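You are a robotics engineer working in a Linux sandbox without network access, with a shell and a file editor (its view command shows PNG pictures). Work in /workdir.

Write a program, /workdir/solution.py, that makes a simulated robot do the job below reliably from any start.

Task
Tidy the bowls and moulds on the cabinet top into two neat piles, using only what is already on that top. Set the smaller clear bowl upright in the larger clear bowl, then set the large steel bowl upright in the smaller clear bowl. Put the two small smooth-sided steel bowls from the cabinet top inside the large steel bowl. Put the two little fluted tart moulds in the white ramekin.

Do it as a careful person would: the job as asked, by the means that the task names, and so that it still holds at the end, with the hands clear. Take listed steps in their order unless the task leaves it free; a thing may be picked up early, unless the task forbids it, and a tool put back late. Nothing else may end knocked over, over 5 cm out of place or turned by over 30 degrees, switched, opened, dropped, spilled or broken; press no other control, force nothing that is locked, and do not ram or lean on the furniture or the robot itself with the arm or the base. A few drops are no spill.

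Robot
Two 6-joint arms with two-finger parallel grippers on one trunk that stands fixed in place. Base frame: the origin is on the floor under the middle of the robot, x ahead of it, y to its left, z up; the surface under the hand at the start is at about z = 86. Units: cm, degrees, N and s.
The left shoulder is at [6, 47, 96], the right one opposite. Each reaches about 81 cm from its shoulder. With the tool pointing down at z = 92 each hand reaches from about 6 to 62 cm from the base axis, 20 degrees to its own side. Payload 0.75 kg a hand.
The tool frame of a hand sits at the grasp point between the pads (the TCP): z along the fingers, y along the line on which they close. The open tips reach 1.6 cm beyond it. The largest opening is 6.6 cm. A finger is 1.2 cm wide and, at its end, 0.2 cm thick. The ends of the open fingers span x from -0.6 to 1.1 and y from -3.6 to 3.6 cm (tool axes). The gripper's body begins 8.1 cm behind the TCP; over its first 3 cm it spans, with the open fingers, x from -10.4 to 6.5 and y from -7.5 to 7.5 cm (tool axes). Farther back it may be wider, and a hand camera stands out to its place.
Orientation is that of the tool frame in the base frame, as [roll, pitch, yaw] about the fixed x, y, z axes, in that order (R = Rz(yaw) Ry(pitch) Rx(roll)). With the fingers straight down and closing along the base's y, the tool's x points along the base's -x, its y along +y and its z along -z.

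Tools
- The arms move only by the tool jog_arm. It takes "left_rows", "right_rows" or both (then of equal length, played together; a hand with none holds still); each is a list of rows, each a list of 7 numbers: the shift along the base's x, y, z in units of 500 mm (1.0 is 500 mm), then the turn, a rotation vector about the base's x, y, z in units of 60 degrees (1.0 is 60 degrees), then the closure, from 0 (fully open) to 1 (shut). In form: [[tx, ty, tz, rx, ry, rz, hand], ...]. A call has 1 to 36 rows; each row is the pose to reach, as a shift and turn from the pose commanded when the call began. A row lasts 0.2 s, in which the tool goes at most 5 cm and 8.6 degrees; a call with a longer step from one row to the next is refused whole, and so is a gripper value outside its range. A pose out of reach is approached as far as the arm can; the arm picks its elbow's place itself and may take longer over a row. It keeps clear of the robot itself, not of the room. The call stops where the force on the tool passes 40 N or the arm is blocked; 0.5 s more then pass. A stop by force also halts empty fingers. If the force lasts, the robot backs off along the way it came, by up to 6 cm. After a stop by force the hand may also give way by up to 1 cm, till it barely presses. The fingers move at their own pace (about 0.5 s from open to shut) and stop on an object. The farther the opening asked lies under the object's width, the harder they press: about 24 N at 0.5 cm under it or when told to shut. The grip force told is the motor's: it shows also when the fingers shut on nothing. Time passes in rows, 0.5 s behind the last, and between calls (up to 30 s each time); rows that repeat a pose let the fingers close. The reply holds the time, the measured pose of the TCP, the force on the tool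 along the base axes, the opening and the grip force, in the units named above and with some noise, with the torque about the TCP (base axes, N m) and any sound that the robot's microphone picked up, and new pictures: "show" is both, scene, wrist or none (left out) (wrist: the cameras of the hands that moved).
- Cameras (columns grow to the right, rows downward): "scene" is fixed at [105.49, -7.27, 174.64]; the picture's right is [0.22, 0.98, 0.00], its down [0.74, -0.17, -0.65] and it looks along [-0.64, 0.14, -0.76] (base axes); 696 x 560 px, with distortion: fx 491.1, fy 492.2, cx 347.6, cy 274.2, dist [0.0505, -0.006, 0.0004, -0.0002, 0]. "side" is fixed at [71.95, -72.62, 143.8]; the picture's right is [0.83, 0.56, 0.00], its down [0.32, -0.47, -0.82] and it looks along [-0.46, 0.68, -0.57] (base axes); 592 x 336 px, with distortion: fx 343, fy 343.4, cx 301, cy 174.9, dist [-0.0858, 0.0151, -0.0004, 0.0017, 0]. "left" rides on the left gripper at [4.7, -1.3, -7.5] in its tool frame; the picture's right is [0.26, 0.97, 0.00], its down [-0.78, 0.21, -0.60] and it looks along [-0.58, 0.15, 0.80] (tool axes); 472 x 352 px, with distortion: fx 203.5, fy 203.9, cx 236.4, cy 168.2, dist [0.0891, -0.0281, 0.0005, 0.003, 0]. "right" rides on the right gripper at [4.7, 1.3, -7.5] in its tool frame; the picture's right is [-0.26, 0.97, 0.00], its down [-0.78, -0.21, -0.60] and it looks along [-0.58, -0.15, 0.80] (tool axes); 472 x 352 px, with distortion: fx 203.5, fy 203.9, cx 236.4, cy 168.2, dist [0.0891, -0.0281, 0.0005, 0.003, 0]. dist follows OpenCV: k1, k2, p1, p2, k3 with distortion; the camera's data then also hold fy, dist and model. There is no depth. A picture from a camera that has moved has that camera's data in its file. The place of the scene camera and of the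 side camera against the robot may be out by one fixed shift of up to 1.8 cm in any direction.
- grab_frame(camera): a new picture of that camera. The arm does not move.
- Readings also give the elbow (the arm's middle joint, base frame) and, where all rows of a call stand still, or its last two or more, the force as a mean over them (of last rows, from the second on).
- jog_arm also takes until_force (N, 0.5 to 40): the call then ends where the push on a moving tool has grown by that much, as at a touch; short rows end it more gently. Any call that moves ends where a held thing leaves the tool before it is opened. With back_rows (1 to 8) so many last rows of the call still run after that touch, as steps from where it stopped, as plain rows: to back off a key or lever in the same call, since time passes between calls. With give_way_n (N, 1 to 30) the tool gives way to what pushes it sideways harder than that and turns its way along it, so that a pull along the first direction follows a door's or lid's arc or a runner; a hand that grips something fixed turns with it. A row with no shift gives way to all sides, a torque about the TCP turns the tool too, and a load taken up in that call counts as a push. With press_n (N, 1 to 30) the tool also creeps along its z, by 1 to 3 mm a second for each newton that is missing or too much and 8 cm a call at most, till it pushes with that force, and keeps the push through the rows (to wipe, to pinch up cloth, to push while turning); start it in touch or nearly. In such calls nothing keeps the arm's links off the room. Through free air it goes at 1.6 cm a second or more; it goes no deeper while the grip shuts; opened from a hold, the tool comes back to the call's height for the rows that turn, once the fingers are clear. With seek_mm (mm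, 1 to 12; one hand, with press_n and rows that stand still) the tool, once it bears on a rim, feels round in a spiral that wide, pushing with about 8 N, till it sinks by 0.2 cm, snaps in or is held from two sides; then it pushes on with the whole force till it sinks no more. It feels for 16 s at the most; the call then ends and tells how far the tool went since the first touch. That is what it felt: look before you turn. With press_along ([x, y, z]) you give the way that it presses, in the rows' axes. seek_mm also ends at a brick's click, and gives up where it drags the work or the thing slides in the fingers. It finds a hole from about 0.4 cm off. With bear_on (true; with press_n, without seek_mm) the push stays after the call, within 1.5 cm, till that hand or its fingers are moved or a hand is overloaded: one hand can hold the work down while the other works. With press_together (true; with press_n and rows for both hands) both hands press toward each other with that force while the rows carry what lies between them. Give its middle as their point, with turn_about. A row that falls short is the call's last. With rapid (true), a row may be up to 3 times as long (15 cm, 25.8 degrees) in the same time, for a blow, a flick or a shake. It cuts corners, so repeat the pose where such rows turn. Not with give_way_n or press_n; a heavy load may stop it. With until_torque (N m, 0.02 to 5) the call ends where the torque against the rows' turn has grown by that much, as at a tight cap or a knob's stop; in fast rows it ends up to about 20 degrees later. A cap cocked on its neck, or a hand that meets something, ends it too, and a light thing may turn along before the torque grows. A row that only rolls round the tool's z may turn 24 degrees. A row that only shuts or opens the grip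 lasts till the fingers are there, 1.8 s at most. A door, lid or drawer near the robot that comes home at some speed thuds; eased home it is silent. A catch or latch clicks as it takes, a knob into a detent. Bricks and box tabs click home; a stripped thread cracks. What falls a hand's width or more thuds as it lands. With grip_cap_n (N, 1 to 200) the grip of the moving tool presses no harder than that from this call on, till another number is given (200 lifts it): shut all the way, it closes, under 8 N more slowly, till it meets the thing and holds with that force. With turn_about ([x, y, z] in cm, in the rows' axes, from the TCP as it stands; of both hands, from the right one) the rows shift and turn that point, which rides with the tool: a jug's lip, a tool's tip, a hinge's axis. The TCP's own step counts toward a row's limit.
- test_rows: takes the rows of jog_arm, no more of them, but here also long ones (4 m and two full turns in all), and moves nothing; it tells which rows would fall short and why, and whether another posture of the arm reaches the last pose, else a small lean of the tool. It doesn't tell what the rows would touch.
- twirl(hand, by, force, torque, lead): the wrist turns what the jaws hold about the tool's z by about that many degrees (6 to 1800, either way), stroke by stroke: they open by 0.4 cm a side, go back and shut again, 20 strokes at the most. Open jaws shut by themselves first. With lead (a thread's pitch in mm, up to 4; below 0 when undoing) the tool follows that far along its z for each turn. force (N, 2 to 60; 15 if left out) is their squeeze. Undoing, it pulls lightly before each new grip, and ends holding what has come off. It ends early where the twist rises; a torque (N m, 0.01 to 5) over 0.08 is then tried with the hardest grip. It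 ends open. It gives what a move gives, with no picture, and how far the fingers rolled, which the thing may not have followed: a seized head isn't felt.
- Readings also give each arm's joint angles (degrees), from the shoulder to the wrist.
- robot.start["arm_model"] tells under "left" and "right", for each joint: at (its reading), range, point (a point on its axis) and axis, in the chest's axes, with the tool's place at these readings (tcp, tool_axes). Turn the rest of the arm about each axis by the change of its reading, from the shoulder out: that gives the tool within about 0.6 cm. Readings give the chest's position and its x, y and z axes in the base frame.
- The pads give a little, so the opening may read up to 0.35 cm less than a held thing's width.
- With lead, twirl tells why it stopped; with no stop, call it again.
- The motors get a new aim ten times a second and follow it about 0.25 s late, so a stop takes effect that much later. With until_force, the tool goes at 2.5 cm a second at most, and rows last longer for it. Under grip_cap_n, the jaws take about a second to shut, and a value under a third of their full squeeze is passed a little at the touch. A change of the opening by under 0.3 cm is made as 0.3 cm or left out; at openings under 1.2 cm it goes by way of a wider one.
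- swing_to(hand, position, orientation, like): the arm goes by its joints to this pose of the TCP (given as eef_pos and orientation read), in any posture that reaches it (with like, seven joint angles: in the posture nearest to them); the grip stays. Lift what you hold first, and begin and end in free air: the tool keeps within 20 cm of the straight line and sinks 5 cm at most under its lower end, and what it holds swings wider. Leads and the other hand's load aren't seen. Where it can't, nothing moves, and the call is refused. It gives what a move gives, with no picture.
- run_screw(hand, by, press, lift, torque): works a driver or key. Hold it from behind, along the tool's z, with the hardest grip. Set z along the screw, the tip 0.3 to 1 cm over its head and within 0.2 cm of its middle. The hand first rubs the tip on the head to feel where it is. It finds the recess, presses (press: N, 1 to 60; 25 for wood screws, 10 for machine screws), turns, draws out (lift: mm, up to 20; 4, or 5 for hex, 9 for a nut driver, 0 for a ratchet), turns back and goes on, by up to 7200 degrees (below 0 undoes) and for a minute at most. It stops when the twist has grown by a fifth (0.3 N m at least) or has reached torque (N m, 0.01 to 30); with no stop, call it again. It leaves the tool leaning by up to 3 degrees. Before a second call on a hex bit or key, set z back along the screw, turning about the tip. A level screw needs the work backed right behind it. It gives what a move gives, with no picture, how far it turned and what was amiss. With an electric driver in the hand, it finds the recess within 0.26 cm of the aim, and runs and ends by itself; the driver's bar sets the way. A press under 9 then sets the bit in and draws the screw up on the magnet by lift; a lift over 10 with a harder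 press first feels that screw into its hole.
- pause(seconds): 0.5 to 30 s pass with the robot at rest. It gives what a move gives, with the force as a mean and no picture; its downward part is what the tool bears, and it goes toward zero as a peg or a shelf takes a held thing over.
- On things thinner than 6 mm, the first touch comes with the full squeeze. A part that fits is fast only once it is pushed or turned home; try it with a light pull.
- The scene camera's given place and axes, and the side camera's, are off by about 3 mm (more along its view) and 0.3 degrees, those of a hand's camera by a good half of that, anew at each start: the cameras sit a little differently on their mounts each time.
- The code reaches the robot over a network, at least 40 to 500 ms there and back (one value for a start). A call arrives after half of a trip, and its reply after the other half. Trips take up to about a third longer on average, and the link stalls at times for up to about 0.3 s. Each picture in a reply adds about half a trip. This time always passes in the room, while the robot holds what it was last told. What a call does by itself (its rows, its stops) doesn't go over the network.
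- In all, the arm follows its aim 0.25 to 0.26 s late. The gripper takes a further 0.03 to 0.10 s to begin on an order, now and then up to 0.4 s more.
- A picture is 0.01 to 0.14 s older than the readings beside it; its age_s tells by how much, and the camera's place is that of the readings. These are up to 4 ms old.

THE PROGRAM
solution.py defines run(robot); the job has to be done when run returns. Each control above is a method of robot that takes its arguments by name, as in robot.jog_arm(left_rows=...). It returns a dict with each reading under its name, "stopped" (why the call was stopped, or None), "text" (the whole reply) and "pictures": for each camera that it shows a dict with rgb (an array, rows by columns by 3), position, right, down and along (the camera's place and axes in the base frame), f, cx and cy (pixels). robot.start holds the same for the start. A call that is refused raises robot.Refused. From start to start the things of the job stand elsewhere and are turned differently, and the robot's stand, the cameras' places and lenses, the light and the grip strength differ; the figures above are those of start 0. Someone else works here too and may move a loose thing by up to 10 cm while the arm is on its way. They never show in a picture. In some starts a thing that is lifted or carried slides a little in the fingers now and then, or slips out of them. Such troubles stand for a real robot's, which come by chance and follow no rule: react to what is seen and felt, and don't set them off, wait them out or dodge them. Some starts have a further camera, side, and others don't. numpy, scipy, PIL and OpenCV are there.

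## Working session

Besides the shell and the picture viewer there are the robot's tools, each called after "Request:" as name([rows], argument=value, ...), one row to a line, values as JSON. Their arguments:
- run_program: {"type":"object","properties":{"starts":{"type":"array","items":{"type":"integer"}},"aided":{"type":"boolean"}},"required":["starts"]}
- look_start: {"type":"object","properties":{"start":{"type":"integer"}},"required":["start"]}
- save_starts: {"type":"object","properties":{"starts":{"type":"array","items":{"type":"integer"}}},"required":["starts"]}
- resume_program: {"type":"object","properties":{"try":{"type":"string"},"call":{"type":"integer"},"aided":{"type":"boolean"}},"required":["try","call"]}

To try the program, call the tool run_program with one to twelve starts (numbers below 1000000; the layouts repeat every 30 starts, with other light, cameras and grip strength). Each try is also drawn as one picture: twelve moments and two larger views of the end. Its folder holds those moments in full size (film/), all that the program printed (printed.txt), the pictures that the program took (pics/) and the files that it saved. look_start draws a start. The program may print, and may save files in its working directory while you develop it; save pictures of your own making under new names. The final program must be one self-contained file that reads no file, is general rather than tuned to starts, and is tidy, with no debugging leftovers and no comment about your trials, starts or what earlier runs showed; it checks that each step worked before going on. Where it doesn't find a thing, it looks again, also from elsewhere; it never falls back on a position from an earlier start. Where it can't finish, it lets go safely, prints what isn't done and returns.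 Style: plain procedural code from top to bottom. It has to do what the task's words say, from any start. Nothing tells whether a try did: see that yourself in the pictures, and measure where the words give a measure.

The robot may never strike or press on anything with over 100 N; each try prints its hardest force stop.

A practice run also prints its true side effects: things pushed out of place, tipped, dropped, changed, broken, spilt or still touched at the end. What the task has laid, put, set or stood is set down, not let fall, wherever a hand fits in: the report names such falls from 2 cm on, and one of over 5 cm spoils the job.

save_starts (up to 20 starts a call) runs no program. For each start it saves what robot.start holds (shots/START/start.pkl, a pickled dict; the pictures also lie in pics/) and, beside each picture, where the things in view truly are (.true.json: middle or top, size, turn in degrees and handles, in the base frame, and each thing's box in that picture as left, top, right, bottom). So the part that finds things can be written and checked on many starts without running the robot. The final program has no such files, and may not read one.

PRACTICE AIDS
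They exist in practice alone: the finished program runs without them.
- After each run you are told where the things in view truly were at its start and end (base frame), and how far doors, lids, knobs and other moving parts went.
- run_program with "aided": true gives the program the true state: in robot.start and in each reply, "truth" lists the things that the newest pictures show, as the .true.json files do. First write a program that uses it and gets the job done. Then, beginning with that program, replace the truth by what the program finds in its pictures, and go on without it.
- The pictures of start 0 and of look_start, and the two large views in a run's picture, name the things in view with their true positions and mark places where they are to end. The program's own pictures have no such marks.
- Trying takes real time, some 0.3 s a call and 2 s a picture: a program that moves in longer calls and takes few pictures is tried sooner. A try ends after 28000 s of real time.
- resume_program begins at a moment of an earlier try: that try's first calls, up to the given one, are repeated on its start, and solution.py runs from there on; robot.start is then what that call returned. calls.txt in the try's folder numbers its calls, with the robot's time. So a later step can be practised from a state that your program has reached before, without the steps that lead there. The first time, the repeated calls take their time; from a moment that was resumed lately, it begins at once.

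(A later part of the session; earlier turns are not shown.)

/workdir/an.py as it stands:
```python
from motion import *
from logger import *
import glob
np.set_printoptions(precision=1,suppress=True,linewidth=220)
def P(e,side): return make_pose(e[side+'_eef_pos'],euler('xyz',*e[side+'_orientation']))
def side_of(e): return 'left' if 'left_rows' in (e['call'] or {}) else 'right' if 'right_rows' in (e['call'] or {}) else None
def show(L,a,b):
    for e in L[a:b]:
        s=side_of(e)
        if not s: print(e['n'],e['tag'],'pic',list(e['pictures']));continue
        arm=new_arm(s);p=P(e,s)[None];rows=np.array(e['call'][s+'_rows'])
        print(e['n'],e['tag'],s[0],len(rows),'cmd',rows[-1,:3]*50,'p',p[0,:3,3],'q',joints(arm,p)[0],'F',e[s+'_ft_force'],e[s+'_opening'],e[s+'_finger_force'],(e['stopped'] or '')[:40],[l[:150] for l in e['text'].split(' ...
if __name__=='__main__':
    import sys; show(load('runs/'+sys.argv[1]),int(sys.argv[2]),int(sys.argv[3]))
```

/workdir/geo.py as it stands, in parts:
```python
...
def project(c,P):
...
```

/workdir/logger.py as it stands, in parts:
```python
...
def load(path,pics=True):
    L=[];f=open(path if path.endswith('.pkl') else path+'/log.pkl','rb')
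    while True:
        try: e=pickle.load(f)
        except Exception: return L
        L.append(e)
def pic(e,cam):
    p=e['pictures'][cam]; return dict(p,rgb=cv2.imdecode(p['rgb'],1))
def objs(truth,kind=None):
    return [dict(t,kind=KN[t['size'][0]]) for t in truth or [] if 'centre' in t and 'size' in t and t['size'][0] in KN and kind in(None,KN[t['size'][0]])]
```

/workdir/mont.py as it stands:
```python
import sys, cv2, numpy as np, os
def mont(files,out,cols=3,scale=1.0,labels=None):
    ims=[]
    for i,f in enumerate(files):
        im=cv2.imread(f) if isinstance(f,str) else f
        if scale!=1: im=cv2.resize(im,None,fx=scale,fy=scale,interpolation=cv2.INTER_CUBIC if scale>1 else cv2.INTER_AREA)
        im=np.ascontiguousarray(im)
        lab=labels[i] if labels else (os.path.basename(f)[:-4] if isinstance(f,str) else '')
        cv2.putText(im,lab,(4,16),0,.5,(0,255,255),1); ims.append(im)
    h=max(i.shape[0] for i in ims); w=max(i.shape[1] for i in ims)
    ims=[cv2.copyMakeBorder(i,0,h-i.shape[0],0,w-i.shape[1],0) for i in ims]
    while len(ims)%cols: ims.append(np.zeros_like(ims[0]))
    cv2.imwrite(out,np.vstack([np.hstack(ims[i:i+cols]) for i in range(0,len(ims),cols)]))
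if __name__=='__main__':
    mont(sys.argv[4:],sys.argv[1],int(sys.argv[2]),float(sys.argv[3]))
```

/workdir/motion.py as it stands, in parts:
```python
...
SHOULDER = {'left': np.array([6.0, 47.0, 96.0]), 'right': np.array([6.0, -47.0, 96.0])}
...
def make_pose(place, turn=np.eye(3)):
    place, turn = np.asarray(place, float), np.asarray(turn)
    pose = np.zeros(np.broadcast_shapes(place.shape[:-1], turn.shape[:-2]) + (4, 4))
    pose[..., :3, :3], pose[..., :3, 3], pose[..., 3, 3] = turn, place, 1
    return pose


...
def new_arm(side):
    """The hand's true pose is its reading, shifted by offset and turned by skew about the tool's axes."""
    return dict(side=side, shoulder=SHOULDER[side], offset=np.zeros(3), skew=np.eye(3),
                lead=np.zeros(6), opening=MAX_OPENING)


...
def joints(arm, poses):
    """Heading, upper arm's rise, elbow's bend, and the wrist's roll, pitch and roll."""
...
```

```bash
cd /workdir && python3 an.py 006_start10 155 166 | cut -c1-200 | grep -v pic; cat > fr.py <<'EOF'
from an import *
def track(L):
    C={s:P(L[0],s) for s in SHOULDER};prev=L[0];out=[]
    for e in L[1:]:
        s=side_of(e)
        if not s: continue
        arm=new_arm(s);rows=np.array(e['call'][s+'_rows'])
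        path=make_pose(C[s][:3,3]+rows[:,:3]*50,Rotation.from_rotvec(rows[:,3:6]*60,degrees=True).as_matrix()@C[s][:3,:3])
        qc=joints(arm,np.vstack([C[s][None],path]));qm=joints(arm,P(e,s)[None])[0];q0=joints(arm,P(prev,s)[None])[0]
        bad='reach' in e['text'] or bool(e['stopped'])
        out.append(dict(n=e['n'],tag=e['tag'],s=s,qc=qc,qm=qm,q0=q0,bad=bad,F=np.array(e[s+'_ft_force']),T=np.array(e[s+'_wrist_torque']),dp=path[-1,:3,3]-P(e,s)[:3,3]))
        C[s]=path[-1]
        if e['stopped']: C[s]=P(e,s)
        prev=e
    return out
if __name__=='__main__':
  for o in track(load('runs/006_start9'))[:62]:
    print(o['n'],o['tag'][:8].ljust(8),o['s'][0],len(o['qc'])-1,'bend',int(o['qm'][2]),'dqc',o['qc'][-1]-o['qc'][0],'last',np.sign(o['qc'][-1]-o['qc'][-2]).astype(int),'off',np.round(o['qc'][-1]-o['qm'],1),'F',o['F'],'BAD' if o['bad'] else '')
EOF
python3 fr.py
```

```text
155 to_dest r 17 cmd [ 14.2  34.8 -16.6] p [ 38.7 -12.   95. ] q [ 47.   53.7  64.6  -0.2  78.1 -86.2] F [2.2, 1.1, 6.8] 2.46 0.0  []
157 to_hover r 9 cmd [-2.7 10.  -0.7] p [35.9 -1.9 94.2] q [ 57.1  53.4  68.   -2.3  55.5 -84.5] F [0.8, 1.8, 6.9] 2.46 0.0  []
159 to_entry r 5 cmd [ 1.2  1.3 -2.5] p [36.8 -0.8 91.1] q [ 56.8  49.1  67.1  -1.6  51.8 -84.7] F [-9.5, -13.2, 1.3] 2.46 0.1  []
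165 close r 2 cmd [0. 0. 0.] p [37.  -0.4 88. ] q [ 56.9  45.4  66.7  -1.9  49.7 -84.7] F [2.3, 0.6, 24.7] 0.0 24.3  []
1 start    l 10 bend 99 dqc [-35.   35.5  31.8  -0.3   1.4   9.9] last [-1  1  1 -1  1 -1] off [-0.5  0.5  1.2  0.2 -0.3 -0.5] F [10.7  1.   6.8] 
2 start    r 11 bend 99 dqc [-49.5  31.9  30.2   0.4   0.3 -94.4] last [-1  1  1  1 -1 -1] off [ 0.5  1.   1.2 -0.9 -1.1  0.5] F [8.2 2.3 4.1] 
5 to_dest  l 22 bend 13 dqc [-48.5 -88.8 -91.3 -17.5 -24.9  -2.7] last [-1 -1 -1 -1  1  1] off [-0.1 -1.7 -4.2  0.2  2.3 -0.3] F [-20.4  21.8  -5.7] 
7 to_hover l 12 bend 60 dqc [ 26.   32.4  51.3  -3.7 -16.6  27.9] last [ 1  1  1 -1 -1  1] off [ 0.1  1.8 -0.3  0.4  0.1 -0.2] F [21.5 -9.7  2.8] 
9 to_entry l 6 bend 65 dqc [ 0.1 -4.4  3.4 -0.7 -4.9  2.4] last [ 1 -1  1 -1 -1  1] off [ 0.1 -0.8 -1.3  0.9  1.  -0.4] F [ 2.8 -1.2  6. ] 
11 to_pick  l 7 bend 64 dqc [ 0.3 -3.6 -0.6 -1.  -2.8  2.3] last [ 1 -1 -1 -1 -1  1] off [ 0.  -0.5 -1.3  0.6 -0.1 -0.1] F [-17.    6.7  -0.9] 
12 close    l 2 bend 64 dqc [0. 0. 0. 0. 0. 0.] last [0 0 0 0 0 0] off [-0.  -0.4 -1.2  0.8  0.2 -0.6] F [-5.7  2.6  2.4] 
14 lift     l 6 bend 61 dqc [-0.   3.6 -4.   2.   5.5 -3. ] last [-1  1 -1  1  1 -1] off [-0.1  2.  -1.7  0.9  0.8 -0.7] F [ -0.8  -0.2 -10.4] 
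17 carry    l 19 bend 4 dqc [-27.5 -28.9 -57.3   7.1  22.5 -38.9] last [-1 -1  0 -1 -1 -1] off [-0.1 -0.3 -2.1 -0.3  0.8  0.2] F [-4.5  7.  -0.1] 
18 carry    l 3 bend 11 dqc [ 0.8  5.7  7.7 -1.4 -2.4  2.3] last [ 1  1 -1 -1  1  1] off [ 0.2  1.7 -2.  -0.2  1.4  0.3] F [ 10.4 -12.4  -2.9] 
19 carry    l 3 bend 13 dqc [ 0.1  0.8  1.   0.2 -0.9 -0.6] last [ 1  1 -1  1 -1 -1] off [ 0.3  1.5 -3.  -0.1  1.8 -0.3] F [ 23.9 -28.7   4.7] 
22 lower    l 13 bend 23 dqc [ 3.9  0.7 11.8 -8.7 -5.  21. ] last [-1  1  1 -1 -1  1] off [ 0.3  1.7 -0.9  0.1  0.5  0.5] F [ 16.6 -18.4   2. ] 
23 lower    l 4 bend 22 dqc [-0.5 -2.4 -1.9  1.4  0.4  0.2] last [-1 -1 -1  1  1  1] off [-0.1 -0.2 -1.7  0.4  0.9  0.3] F [-20.   21.7  -5.3] 
24 lower    l 4 bend 23 dqc [-0.3 -1.8 -0.1 -0.5  0.5 -0.6] last [-1 -1 -1 -1  1 -1] off [-0.2 -1.4 -2.4  0.4  1.6 -0.4] F [-16.7  19.8   0.6] 
26 open     l 2 bend 22 dqc [0. 0. 0. 0. 0. 0.] last [0 0 0 0 0 0] off [ 0.  -0.9 -1.7  0.4  1.2 -0.2] F [ 3.1 -3.4  8.1] 
27 retreat  l 7 bend 11 dqc [ -0.4   0.5 -11.9   1.3  10.1  -4.8] last [ 1  1 -1  1  1 -1] off [-0.1  1.4 -2.7  0.2  1.6 -0.3] F [-2.   2.8 -8. ] 
29 park     l 22 bend 96 dqc [46.9 86.2 88.8 22.  20.5 -3.8] last [1 1 1 1 1 1] off [ 0.5  0.7  1.2  0.4 -0.2  0.4] F [10.2 -1.6  5.8] 
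32 to_dest  r 18 bend 30 dqc [ 41.7 -73.7 -68.   -1.4 -11.1 -47.6] last [ 1 -1  1  1 -1 -1] off [ 0.5  1.5  2.4 -0.6 -3.1  0.3] F [-21.4 -18.8  -6.8] 
34 to_hover r 10 bend 86 dqc [-14.4  38.2  54.6  -3.2 -21.9  17.2] last [-1  1  1 -1 -1  1] off [ 0.3  1.9  1.2 -1.2 -2.   1.4] F [14.   8.   3.8] 
36 to_entry r 6 bend 90 dqc [-0.6 -5.9  4.3  2.  -6.9 -1.6] last [-1 -1  1  1 -1 -1] off [ 0.2 -0.4  0.8 -0.8 -1.8  0.4] F [1.7 2.9 7.1] 
37 to_entry r 3 bend 90 dqc [-0.1 -0.1 -0.9 -0.7  0.4 -0.4] last [-1 -1 -1 -1  1 -1] off [ 0.4 -0.1  0.2 -1.3 -1.5  0.9] F [-12.2  -5.4  -4.3] 
38 to_entry r 3 bend 90 dqc [ 0.4  0.5 -0.4 -0.3  0.2  1. ] last [ 1  1 -1 -1  1  1] off [ 0.6  0.4  0.2 -1.1 -1.7  1.1] F [-4.5 -3.2 -1. ] 
40 to_pick  r 6 bend 92 dqc [-0.3 -2.6  3.1  0.6 -5.7 -0.5] last [-1 -1  1  1 -1 -1] off [ 0.4 -0.1  1.2 -0.9 -2.3  0.7] F [2.2 1.6 5.8] 
41 to_pick  r 3 bend 92 dqc [-0.1 -0.4  0.3 -0.2 -0.2 -0.1] last [-1 -1  1 -1 -1 -1] off [ 0.4 -0.1  1.1 -1.1 -2.1  1.2] F [1.9 1.3 7.1] 
42 close    r 2 bend 92 dqc [0. 0. 0. 0. 0. 0.] last [0 0 0 0 0 0] off [ 0.3 -0.   1.1 -0.9 -1.8  1.2] F [2.1 0.5 8.7] 
44 lift     r 6 bend 88 dqc [ 0.   4.2 -4.4  0.2  6.2 -0.3] last [ 1  1 -1  1  1 -1] off [ 0.4  2.2  0.3 -0.8 -1.9  0.9] F [ -0.9   1.4 -10.6] 
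47 carry    r 17 bend 36 dqc [ 17.2 -31.6 -49.3   1.4  18.7  -5.9] last [ 1 -1  1  1 -1 -1] off [ 0.3  1.8  3.3 -0.6 -3.3  0.1] F [4.1 3.2 4.8] 
48 carry    r 4 bend 37 dqc [-0.3  2.2  0.4 -0.5  0.9 -0.1] last [-1  1  1 -1  1 -1] off [ 0.2  3.8  2.3 -0.7 -2.4  0.5] F [22.1 21.8  1.8] 
49 carry    r 4 bend 37 dqc [-0.1  1.6 -1.7  0.   1.   0.6] last [-1  1 -1  1  1  1] off [ 0.2  3.5  1.5 -0.9 -2.4  0.8] F [ 6.   5.4 -5.2] 
50 carry    r 3 bend 37 dqc [ 0.1 -1.1  0.6 -0.2 -1.   0.1] last [ 1 -1  1 -1 -1  1] off [ 0.2  2.3  1.7 -1.1 -2.1  0.7] F [14.  14.8  4.3] 
53 lower    r 8 bend 44 dqc [-0.7 -2.1  7.5  0.7 -6.2 -3.8] last [ 1 -1  1 -1 -1  1] off [ 0.2  0.7  1.7 -0.7 -2.5  0.3] F [5.1 5.5 6.6] 
54 lower    r 3 bend 44 dqc [ 0.6 -0.6 -1.3 -0.1  0.2 -0.4] last [ 1 -1 -1 -1  1 -1] off [ 0.5  0.6  1.  -0.6 -2.1  0.2] F [-18.3 -18.2  -4. ] 
56 open     r 2 bend 43 dqc [0. 0. 0. 0. 0. 0.] last [0 0 0 0 0 0] off [ 0.4  1.1  1.6 -0.6 -2.5  0.3] F [-15.9 -14.4  -3.5] 
57 retreat  r 9 bend 30 dqc [  0.1   0.2 -12.4   0.1  12.8  -0.3] last [-1 -1 -1  1  1 -1] off [ 0.4  1.6  2.6 -0.7 -2.9  0.5] F [-21.9 -20.6  -9.5] 
59 park     r 18 bend 97 dqc [-40.2  71.5  65.8  -1.5  14.   45.2] last [-1  1  1  1  1 -1] off [ 1.   1.   1.2 -1.1 -0.7  1. ] F [8.6 0.9 6.8] 
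62 to_dest  r 19 bend 12 dqc [ 38.  -81.  -80.5   2.9  -3.8 -51.2] last [ 1 -1 -1 -1 -1  1] off [ 0.4  3.9  5.7 -0.6 -4.4 -0.1] F [12.8 11.5  6.3] 
64 to_hover r 10 bend 41 dqc [ 20.6  13.7  25.5  -5.6 -16.3  28.4] last [-1 -1  1 -1 -1  1] off [ 0.5  3.1  2.2 -1.2 -2.3  1. ] F [15.3 25.6  4. ] 
66 to_entry r 6 bend 47 dqc [-1.1 -4.   4.5  2.  -6.8 -1.1] last [-1 -1  1  1 -1 -1] off [ 0.1  0.1  0.7 -0.6 -1.5  0.1] F [2.7 4.4 6.6] 
67 to_entry r 3 bend 45 dqc [ 0.2 -1.1 -3.1 -0.2  1.8 -0.4] last [ 1 -1 -1 -1  1 -1] off [ 0.3  0.1 -0.2 -1.  -0.9  0.3] F [-12.3 -22.2  -4.4] 
69 to_pick  r 6 bend 47 dqc [ 0.2 -1.5  3.4 -1.1 -4.4  1.2] last [ 1 -1  1 -1 -1  1] off [ 0.4  0.2  1.1 -1.  -1.9  0.8] F [3.4 5.2 6. ] 
70 to_pick  r 3 bend 47 dqc [-0.  -0.  -0.1  1.3 -0.2 -0.6] last [-1 -1 -1  1 -1 -1] off [ 0.4  0.4  0.9 -0.8 -1.9  0.6] F [-3.5 -7.2  3. ] 
71 to_pick  r 3 bend 47 dqc [-0.   0.4 -0.2 -0.5 -0.   0. ] last [-1  1 -1 -1 -1  1] off [ 0.3  0.9  0.9 -1.  -2.   0.5] F [ 0.3 -0.2  2. ] 
72 to_pick  r 3 bend 47 dqc [-0.1  0.5  0.2 -0.1 -0.  -0.1] last [-1  1  1 -1 -1 -1] off [ 0.2  1.3  1.1 -1.2 -1.9  0.5] F [ 7.4 13.8  3.9] 
73 close    r 2 bend 47 dqc [0. 0. 0. 0. 0. 0.] last [0 0 0 0 0 0] off [ 0.2  1.3  1.  -1.1 -1.6  0.6] F [ 5.4 11.6  3.6] 
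75 lift     r 6 bend 42 dqc [-0.   2.5 -5.7  0.5  6.1 -0.8] last [ 1  1 -1  1  1 -1] off [ 0.2  2.9  0.4 -0.7 -1.5  0.3] F [-1.3 -1.9 -9. ] 
78 carry    r 16 bend 14 dqc [-18.7 -13.6 -25.2   1.1  14.1 -14.3] last [-1 -1 -1  1 -1 -1] off [ 0.1  1.9  3.  -0.8 -3.2  0.3] F [3.8 3.8 3.9] 
81 lower    r 11 bend 28 dqc [ -1.3   4.8  13.5   1.9 -10.5 -11.4] last [ 1  1  1 -1 -1  1] off [ 0.   3.4  2.6 -0.4 -3.  -0.1] F [14.1 12.3 -0.6] 
82 lower    r 3 bend 28 dqc [ 0.1 -0.7 -0.7 -0.1 -0.  -0.5] last [ 1 -1 -1 -1 -1 -1] off [ 0.2  2.7  2.2 -0.5 -2.9 -0. ] F [-12.3 -11.2  -6.6] 
83 lower    r 3 bend 28 dqc [ 0.2 -0.7 -0.3 -0.3  0.3  0.3] last [ 1 -1 -1 -1  1  1] off [ 0.3  2.   1.9 -0.7 -2.4  0.2] F [-7.5 -7.8 -3.3] 
84 lower    r 3 bend 28 dqc [ 0.1 -0.7 -0.2 -0.1  0.5  0.2] last [ 1 -1 -1 -1  1  1] off [ 0.4  1.3  1.2 -0.5 -2.   0.2] F [14.7 11.9  5.5] 
86 open     r 2 bend 28 dqc [0. 0. 0. 0. 0. 0.] last [0 0 0 0 0 0] off [ 0.3  1.3  1.  -0.5 -2.   0.2] F [14.7 12.4  4.3] 
87 retreat  r 11 bend 2 dqc [ -0.1   0.9 -16.8  -0.   16.8  -0.5] last [ 1  1 -1 -1  1 -1] off [ 0.3  8.  10.9 -0.7 -7.   0.2] F [ 1.9  1.7 -4.9] 
89 park     r 18 bend 97 dqc [-37.7  80.8  85.6  -1.5   2.8  50.9] last [-1  1  1  1  1 -1] off [ 0.6  1.   1.5 -0.9 -1.2  0.5] F [10.5  1.7  7.4] 
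92 to_dest  l 28 bend 5 dqc [-50.  -89.9 -89.   13.5 -33.6 112.8] last [-1 -1 -1  1 -1 -1] off [ 0.6  0.1  2.7 -2.  -7.2  5.5] F [-3.2  3.3  1.2] BAD
94 to_hover l 12 bend 85 dqc [ -0.8  41.5  78.3  22.2 -12.6 -72.8] last [-1 -1  1  1 -1 -1] off [-0.8 -2.3  0.9  4.7 -5.2  0.1] F [ 1.2 -3.4  6.4] 
96 to_entry l 6 bend 88 dqc [ 0.4 -4.2  2.   2.  -5.9 -4.9] last [ 1 -1  1  1 -1 -1] off [-1.  -2.6  0.4  5.5 -4.9 -0.9] F [ 1.6 -3.3  6.4] 
98 to_pick  l 6 bend 89 dqc [-0.7 -2.9  0.7  2.  -2.9 -3.3] last [-1 -1  1  1 -1 -1] off [-1.3 -2.9 -0.1  6.  -4.3 -1.1] F [ 1.7 -2.2  6.5] 
99 close    l 2 bend 89 dqc [0. 0. 0. 0. 0. 0.] last [0 0 0 0 0 0] off [-1.2 -2.8 -0.2  5.5 -4.3 -0.6] F [1.  0.2 5.3] 
101 lift     l 6 bend 86 dqc [-0.   5.  -3.1 -3.3  4.6  4.7] last [-1  1 -1 -1  1  1] off [-1.1 -0.2 -0.1  4.8 -4.9  0.2] F [-0.7  1.9 -9.9] 
104 carry    l 18 bend 3 dqc [  1.1 -46.1 -84.3 -25.8  12.8  81.3] last [ 1 -1  0 -1 -1  1] off [ 0.8 -1.6 -1.  -2.4 -5.6  6.3] F [-9.6 10.3  0.2] 
105 carry    l 4 bend 13 dqc [-1.2  7.7 10.7  3.9 -4.2 -3. ] last [-1  1  1  1  1 -1] off [ 0.3  0.7 -1.  -1.7 -5.6  5.7] F [-2.1  4.4 -8. ] 
106 carry    l 3 bend 12 dqc [ 0.  -0.3 -2.4 -0.4 -0.   0.3] last [ 1 -1 -1 -1  1  1] off [ 0.4  0.4 -1.6 -2.1 -5.7  6.1] F [ 3.4 -4.5 -4.3] 
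```

```bash
cd /workdir && python3 an.py 006_start10 159 166 | cut -c1-200 ; python3 an.py 006_start10 179 186 | cut -c1-200;  python3 an.py 006_start2 243 251 | cut -c1-200; python3 - <<'EOF'
from an import *
from mont import mont
ims=[];lab=[]
for d,ns in(('006_start10',(160,166,179,185)),('006_start2',(241,245,250))):
    L=load('runs/'+d)
    for e in L:
        if e['n']>=ns[0]-3 and e['n']<=ns[-1] and e['pictures'] and e['tag'] in('hover','entry','gripped'):
            c=list(e['pictures'])[0]; ims.append(pic(e,c)['rgb'][:,:,::-1]);lab.append(f"{d} {e['n']} {e['tag']}")
            print(lab[-1],e['extra']['plan']['pick'][:3,3],[(t['centre'],t['tilt']) for t in objs(e['truth'],'mould')])
mont(ims,'v/a.png',3,0.9,lab)
EOF
```

```text
159 to_entry r 5 cmd [ 1.2  1.3 -2.5] p [36.8 -0.8 91.1] q [ 56.8  49.1  67.1  -1.6  51.8 -84.7] F [-9.5, -13.2, 1.3] 2.46 0.1  []
160 entry pic ['right']
161 to_pick r 5 cmd [ 0.   0.7 -2.1] p [37.2 -0.2 90.3] q [ 57.   47.7  66.4  -2.3  49.9 -84.5] F [-8.2, -15.0, 8.9] 2.44 0.2  []
162 to_pick r 4 cmd [-0.2 -0.1 -1.3] p [37.2 -0.1 90.3] q [ 56.9  47.5  66.3  -2.1  49.8 -84.5] F [-11.0, -17.9, 14.8] 2.46 0.4  []
163 to_pick r 4 cmd [-0.3 -0.3 -1.3] p [37.2 -0.  90.3] q [ 56.9  47.3  65.9  -2.1  50.2 -84.3] F [-6.9, -14.5, 22.8] 2.48 0.7  []
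164 to_pick r 4 cmd [-0.3 -0.4 -1.5] p [37.3  0.1 90.2] q [ 56.9  47.2  65.8  -1.9  49.9 -84.6] F [-3.8, -9.0, 34.2] 2.48 0.8  []
165 close r 2 cmd [0. 0. 0.] p [37.  -0.4 88. ] q [ 56.9  45.4  66.7  -1.9  49.7 -84.7] F [2.3, 0.6, 24.7] 0.0 24.3  []
179 entry pic ['right']
180 to_pick r 5 cmd [ 0.6  0.6 -2. ] p [36.7  2.9 90.3] q [ 59.1  43.2  58.7  -2.7  53.1 -82.3] F [-10.6, -14.6, 8.0] 2.39 0.1  []
181 to_pick r 4 cmd [ 0.  -0.4 -1.4] p [36.8  2.8 90.3] q [ 59.   42.7  57.9  -2.6  53.9 -82.7] F [-12.9, -18.3, 13.8] 2.39 0.0  []
182 to_pick r 4 cmd [-0.1 -0.3 -1.4] p [36.9  3.  90.2] q [ 59.   42.7  58.   -2.6  53.1 -82.4] F [-4.3, -3.9, 24.8] 2.39 0.1  []
183 to_pick r 4 cmd [-0.3 -0.6 -1.4] p [36.8  2.5 88.5] q [ 58.8  41.2  58.4  -2.6  53.4 -82.5] F [-3.0, -2.5, 19.3] 2.44 1.0  []
184 close r 2 cmd [0. 0. 0.] p [36.7  2.4 88.3] q [ 58.9  41.1  58.3  -2.8  53.9 -82.2] F [5.1, 8.4, 3.8] 0.0 22.3 stopped in row 2 (right hand): the held  []
185 gripped pic ['right']
243 to_entry r 3 cmd [-0.1 -0.1  0.5] p [41.   5.1 90.6] q [ 56.6  30.9  35.2  -1.8  66.5 -85.1] F [15.2, 22.7, 1.0] 2.37 0.1  []
244 entry pic ['right']
245 to_pick r 5 cmd [ 0.6  0.9 -2.1] p [41.5  5.9 90.2] q [ 56.5  29.   32.5  -1.2  66.1 -86. ] F [-17.3, -25.9, -3.3] 2.37 0.2  []
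246 to_pick r 4 cmd [-0.1 -0.  -1.4] p [41.7  6.1 90.1] q [ 56.5  29.2  33.5  -1.5  64.  -85.5] F [11.0, 16.2, 15.1] 2.37 0.1  []
247 to_pick r 4 cmd [-0.4 -0.3 -1. ] p [41.2  5.5 88.4] q [ 56.7  27.8  33.5  -2.   65.9 -85.2] F [-17.2, -26.1, 0.5] 2.37 0.0  []
248 to_pick r 3 cmd [0.3 0.6 0.9] p [41.3  6.  88.5] q [ 56.7  27.4  32.7  -1.4  65.3 -85.6] F [-6.0, -7.9, 1.3] 2.37 0.1  []
249 close r 2 cmd [0. 0. 0.] p [41.2  6.  88.5] q [ 56.7  27.4  32.7  -1.1  65.3 -85.7] F [-6.3, -11.0, 0.8] 0.0 18.4  []
250 gripped pic ['right']
006_start10 158 hover [37.1 -0.3 89. ] [([39.2, 2.1, 87.4], 0), ([40.4, -10.6, 87.8], 0)]
006_start10 160 entry [37.1 -0.3 89. ] [([39.2, 2.1, 87.4], 0), ([40.4, -10.6, 87.8], 0)]
006_start10 166 gripped [37.1 -0.3 89. ] [([38.9, 5.0, 87.4], 0), ([40.4, -10.6, 87.8], 0)]
006_start10 175 hover [36.8  2.6 89. ] [([38.9, 5.0, 87.4], 0), ([40.4, -10.6, 87.8], 0)]
006_start10 179 entry [36.8  2.6 89. ] [([38.9, 5.0, 87.4], 0), ([40.4, -10.6, 87.8], 0)]
006_start10 185 gripped [36.8  2.6 89. ] [([39.2, 3.0, 88.4], 76), ([40.4, -10.6, 87.8], 0)]
006_start2 239 hover [41.5  5.9 89. ] [([43.6, 8.3, 87.4], 0), ([38.4, -7.4, 87.8], 0)]
006_start2 244 entry [41.5  5.9 89. ] [([43.6, 8.3, 87.4], 0), ([38.4, -7.4, 87.8], 0)]
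006_start2 250 gripped [41.5  5.9 89. ] [([46.6, 9.4, 87.4], 0), ([38.4, -7.4, 87.8], 0)]
```

View /workdir/v/a.png

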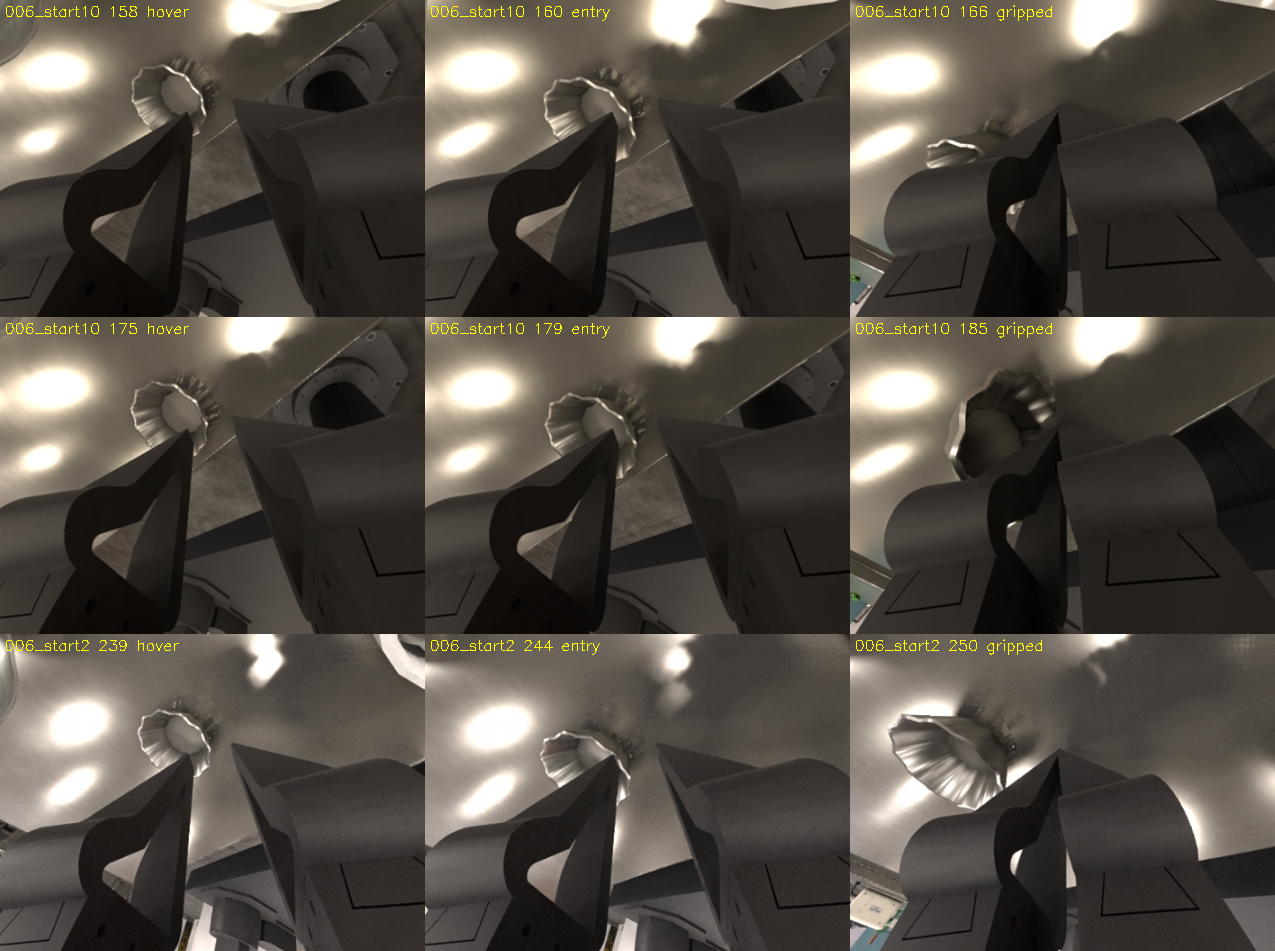

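```bash
cd /workdir && cat > vw.py <<'EOF'
from an import *
from mont import mont
import sys
L=load('runs/'+sys.argv[1]); tags=sys.argv[2].split(',')
ims=[];lab=[]
for e in L:
    for c in e['pictures']:
        if c in('left','right') and e['tag'] in tags: ims.append(pic(e,c)['rgb'][:,:,::-1]);lab.append(f"{e['n']} {e['tag']} {e['extra']['kind']} {e['extra']['plan']['info'][0]}")
mont(ims[:int(sys.argv[3])],'v/a.png',len(tags),float(sys.argv[4]),lab)
EOF
python3 vw.py 006_start3 dest,hover,lifted,gate,after 30 0.66
```

```text
(no output)
```

View /workdir/v/a.png

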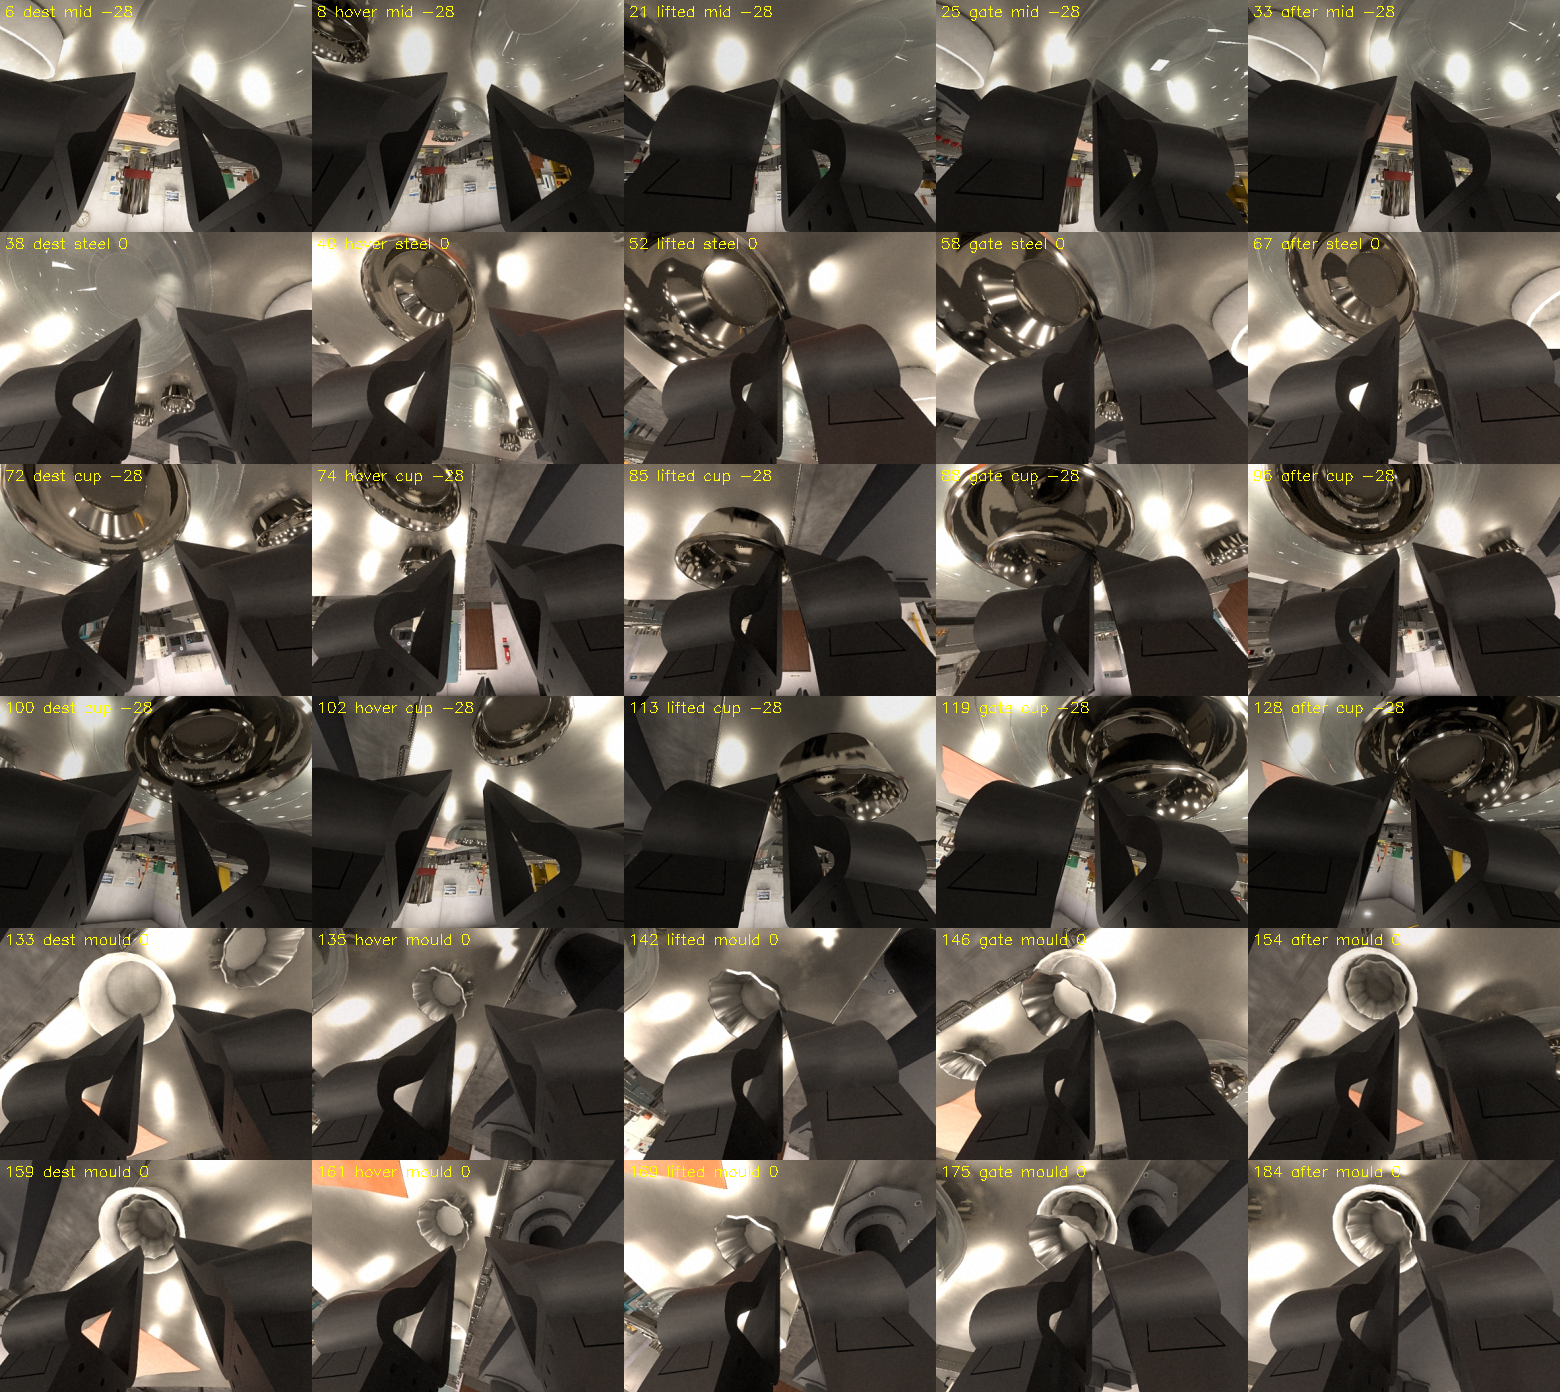

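```bash
cd /workdir && cat > /tmp/a.py <<'EOF'
import sys; sys.path.insert(0,'/workdir')
from an import *
from mont import mont
from geo import project
ims=[];lab=[]
for d in('006_start13','006_start21','006_start5'):
  L=load('runs/'+d)
  S=[e for e in L if e['tag']=='survey']
  for cam in('scene','side'):
    E=[e for e in S if cam in e['pictures']]
    for e in (E[0],E[1],E[-1]):
      p=pic(e,cam); uv=project(p,np.array([[x,y,z] for x in(30,76) for y in(-36,38) for z in(86,94)],float))
      a=np.maximum(uv.min(0),0).astype(int);b=uv.max(0).astype(int)
      im=p['rgb'][a[1]:b[1],a[0]:b[0],::-1]; s=min(520/im.shape[1],290/im.shape[0]); ims.append(cv2.resize(im,None,fx=s,fy=s,interpolation=cv2.INTER_CUBIC));lab.append(f"{d} {cam} {e['n']}")
mont(ims,'v/a.png',3,1,lab)
EOF
python3 /tmp/a.py
```

```text
(no output)
```

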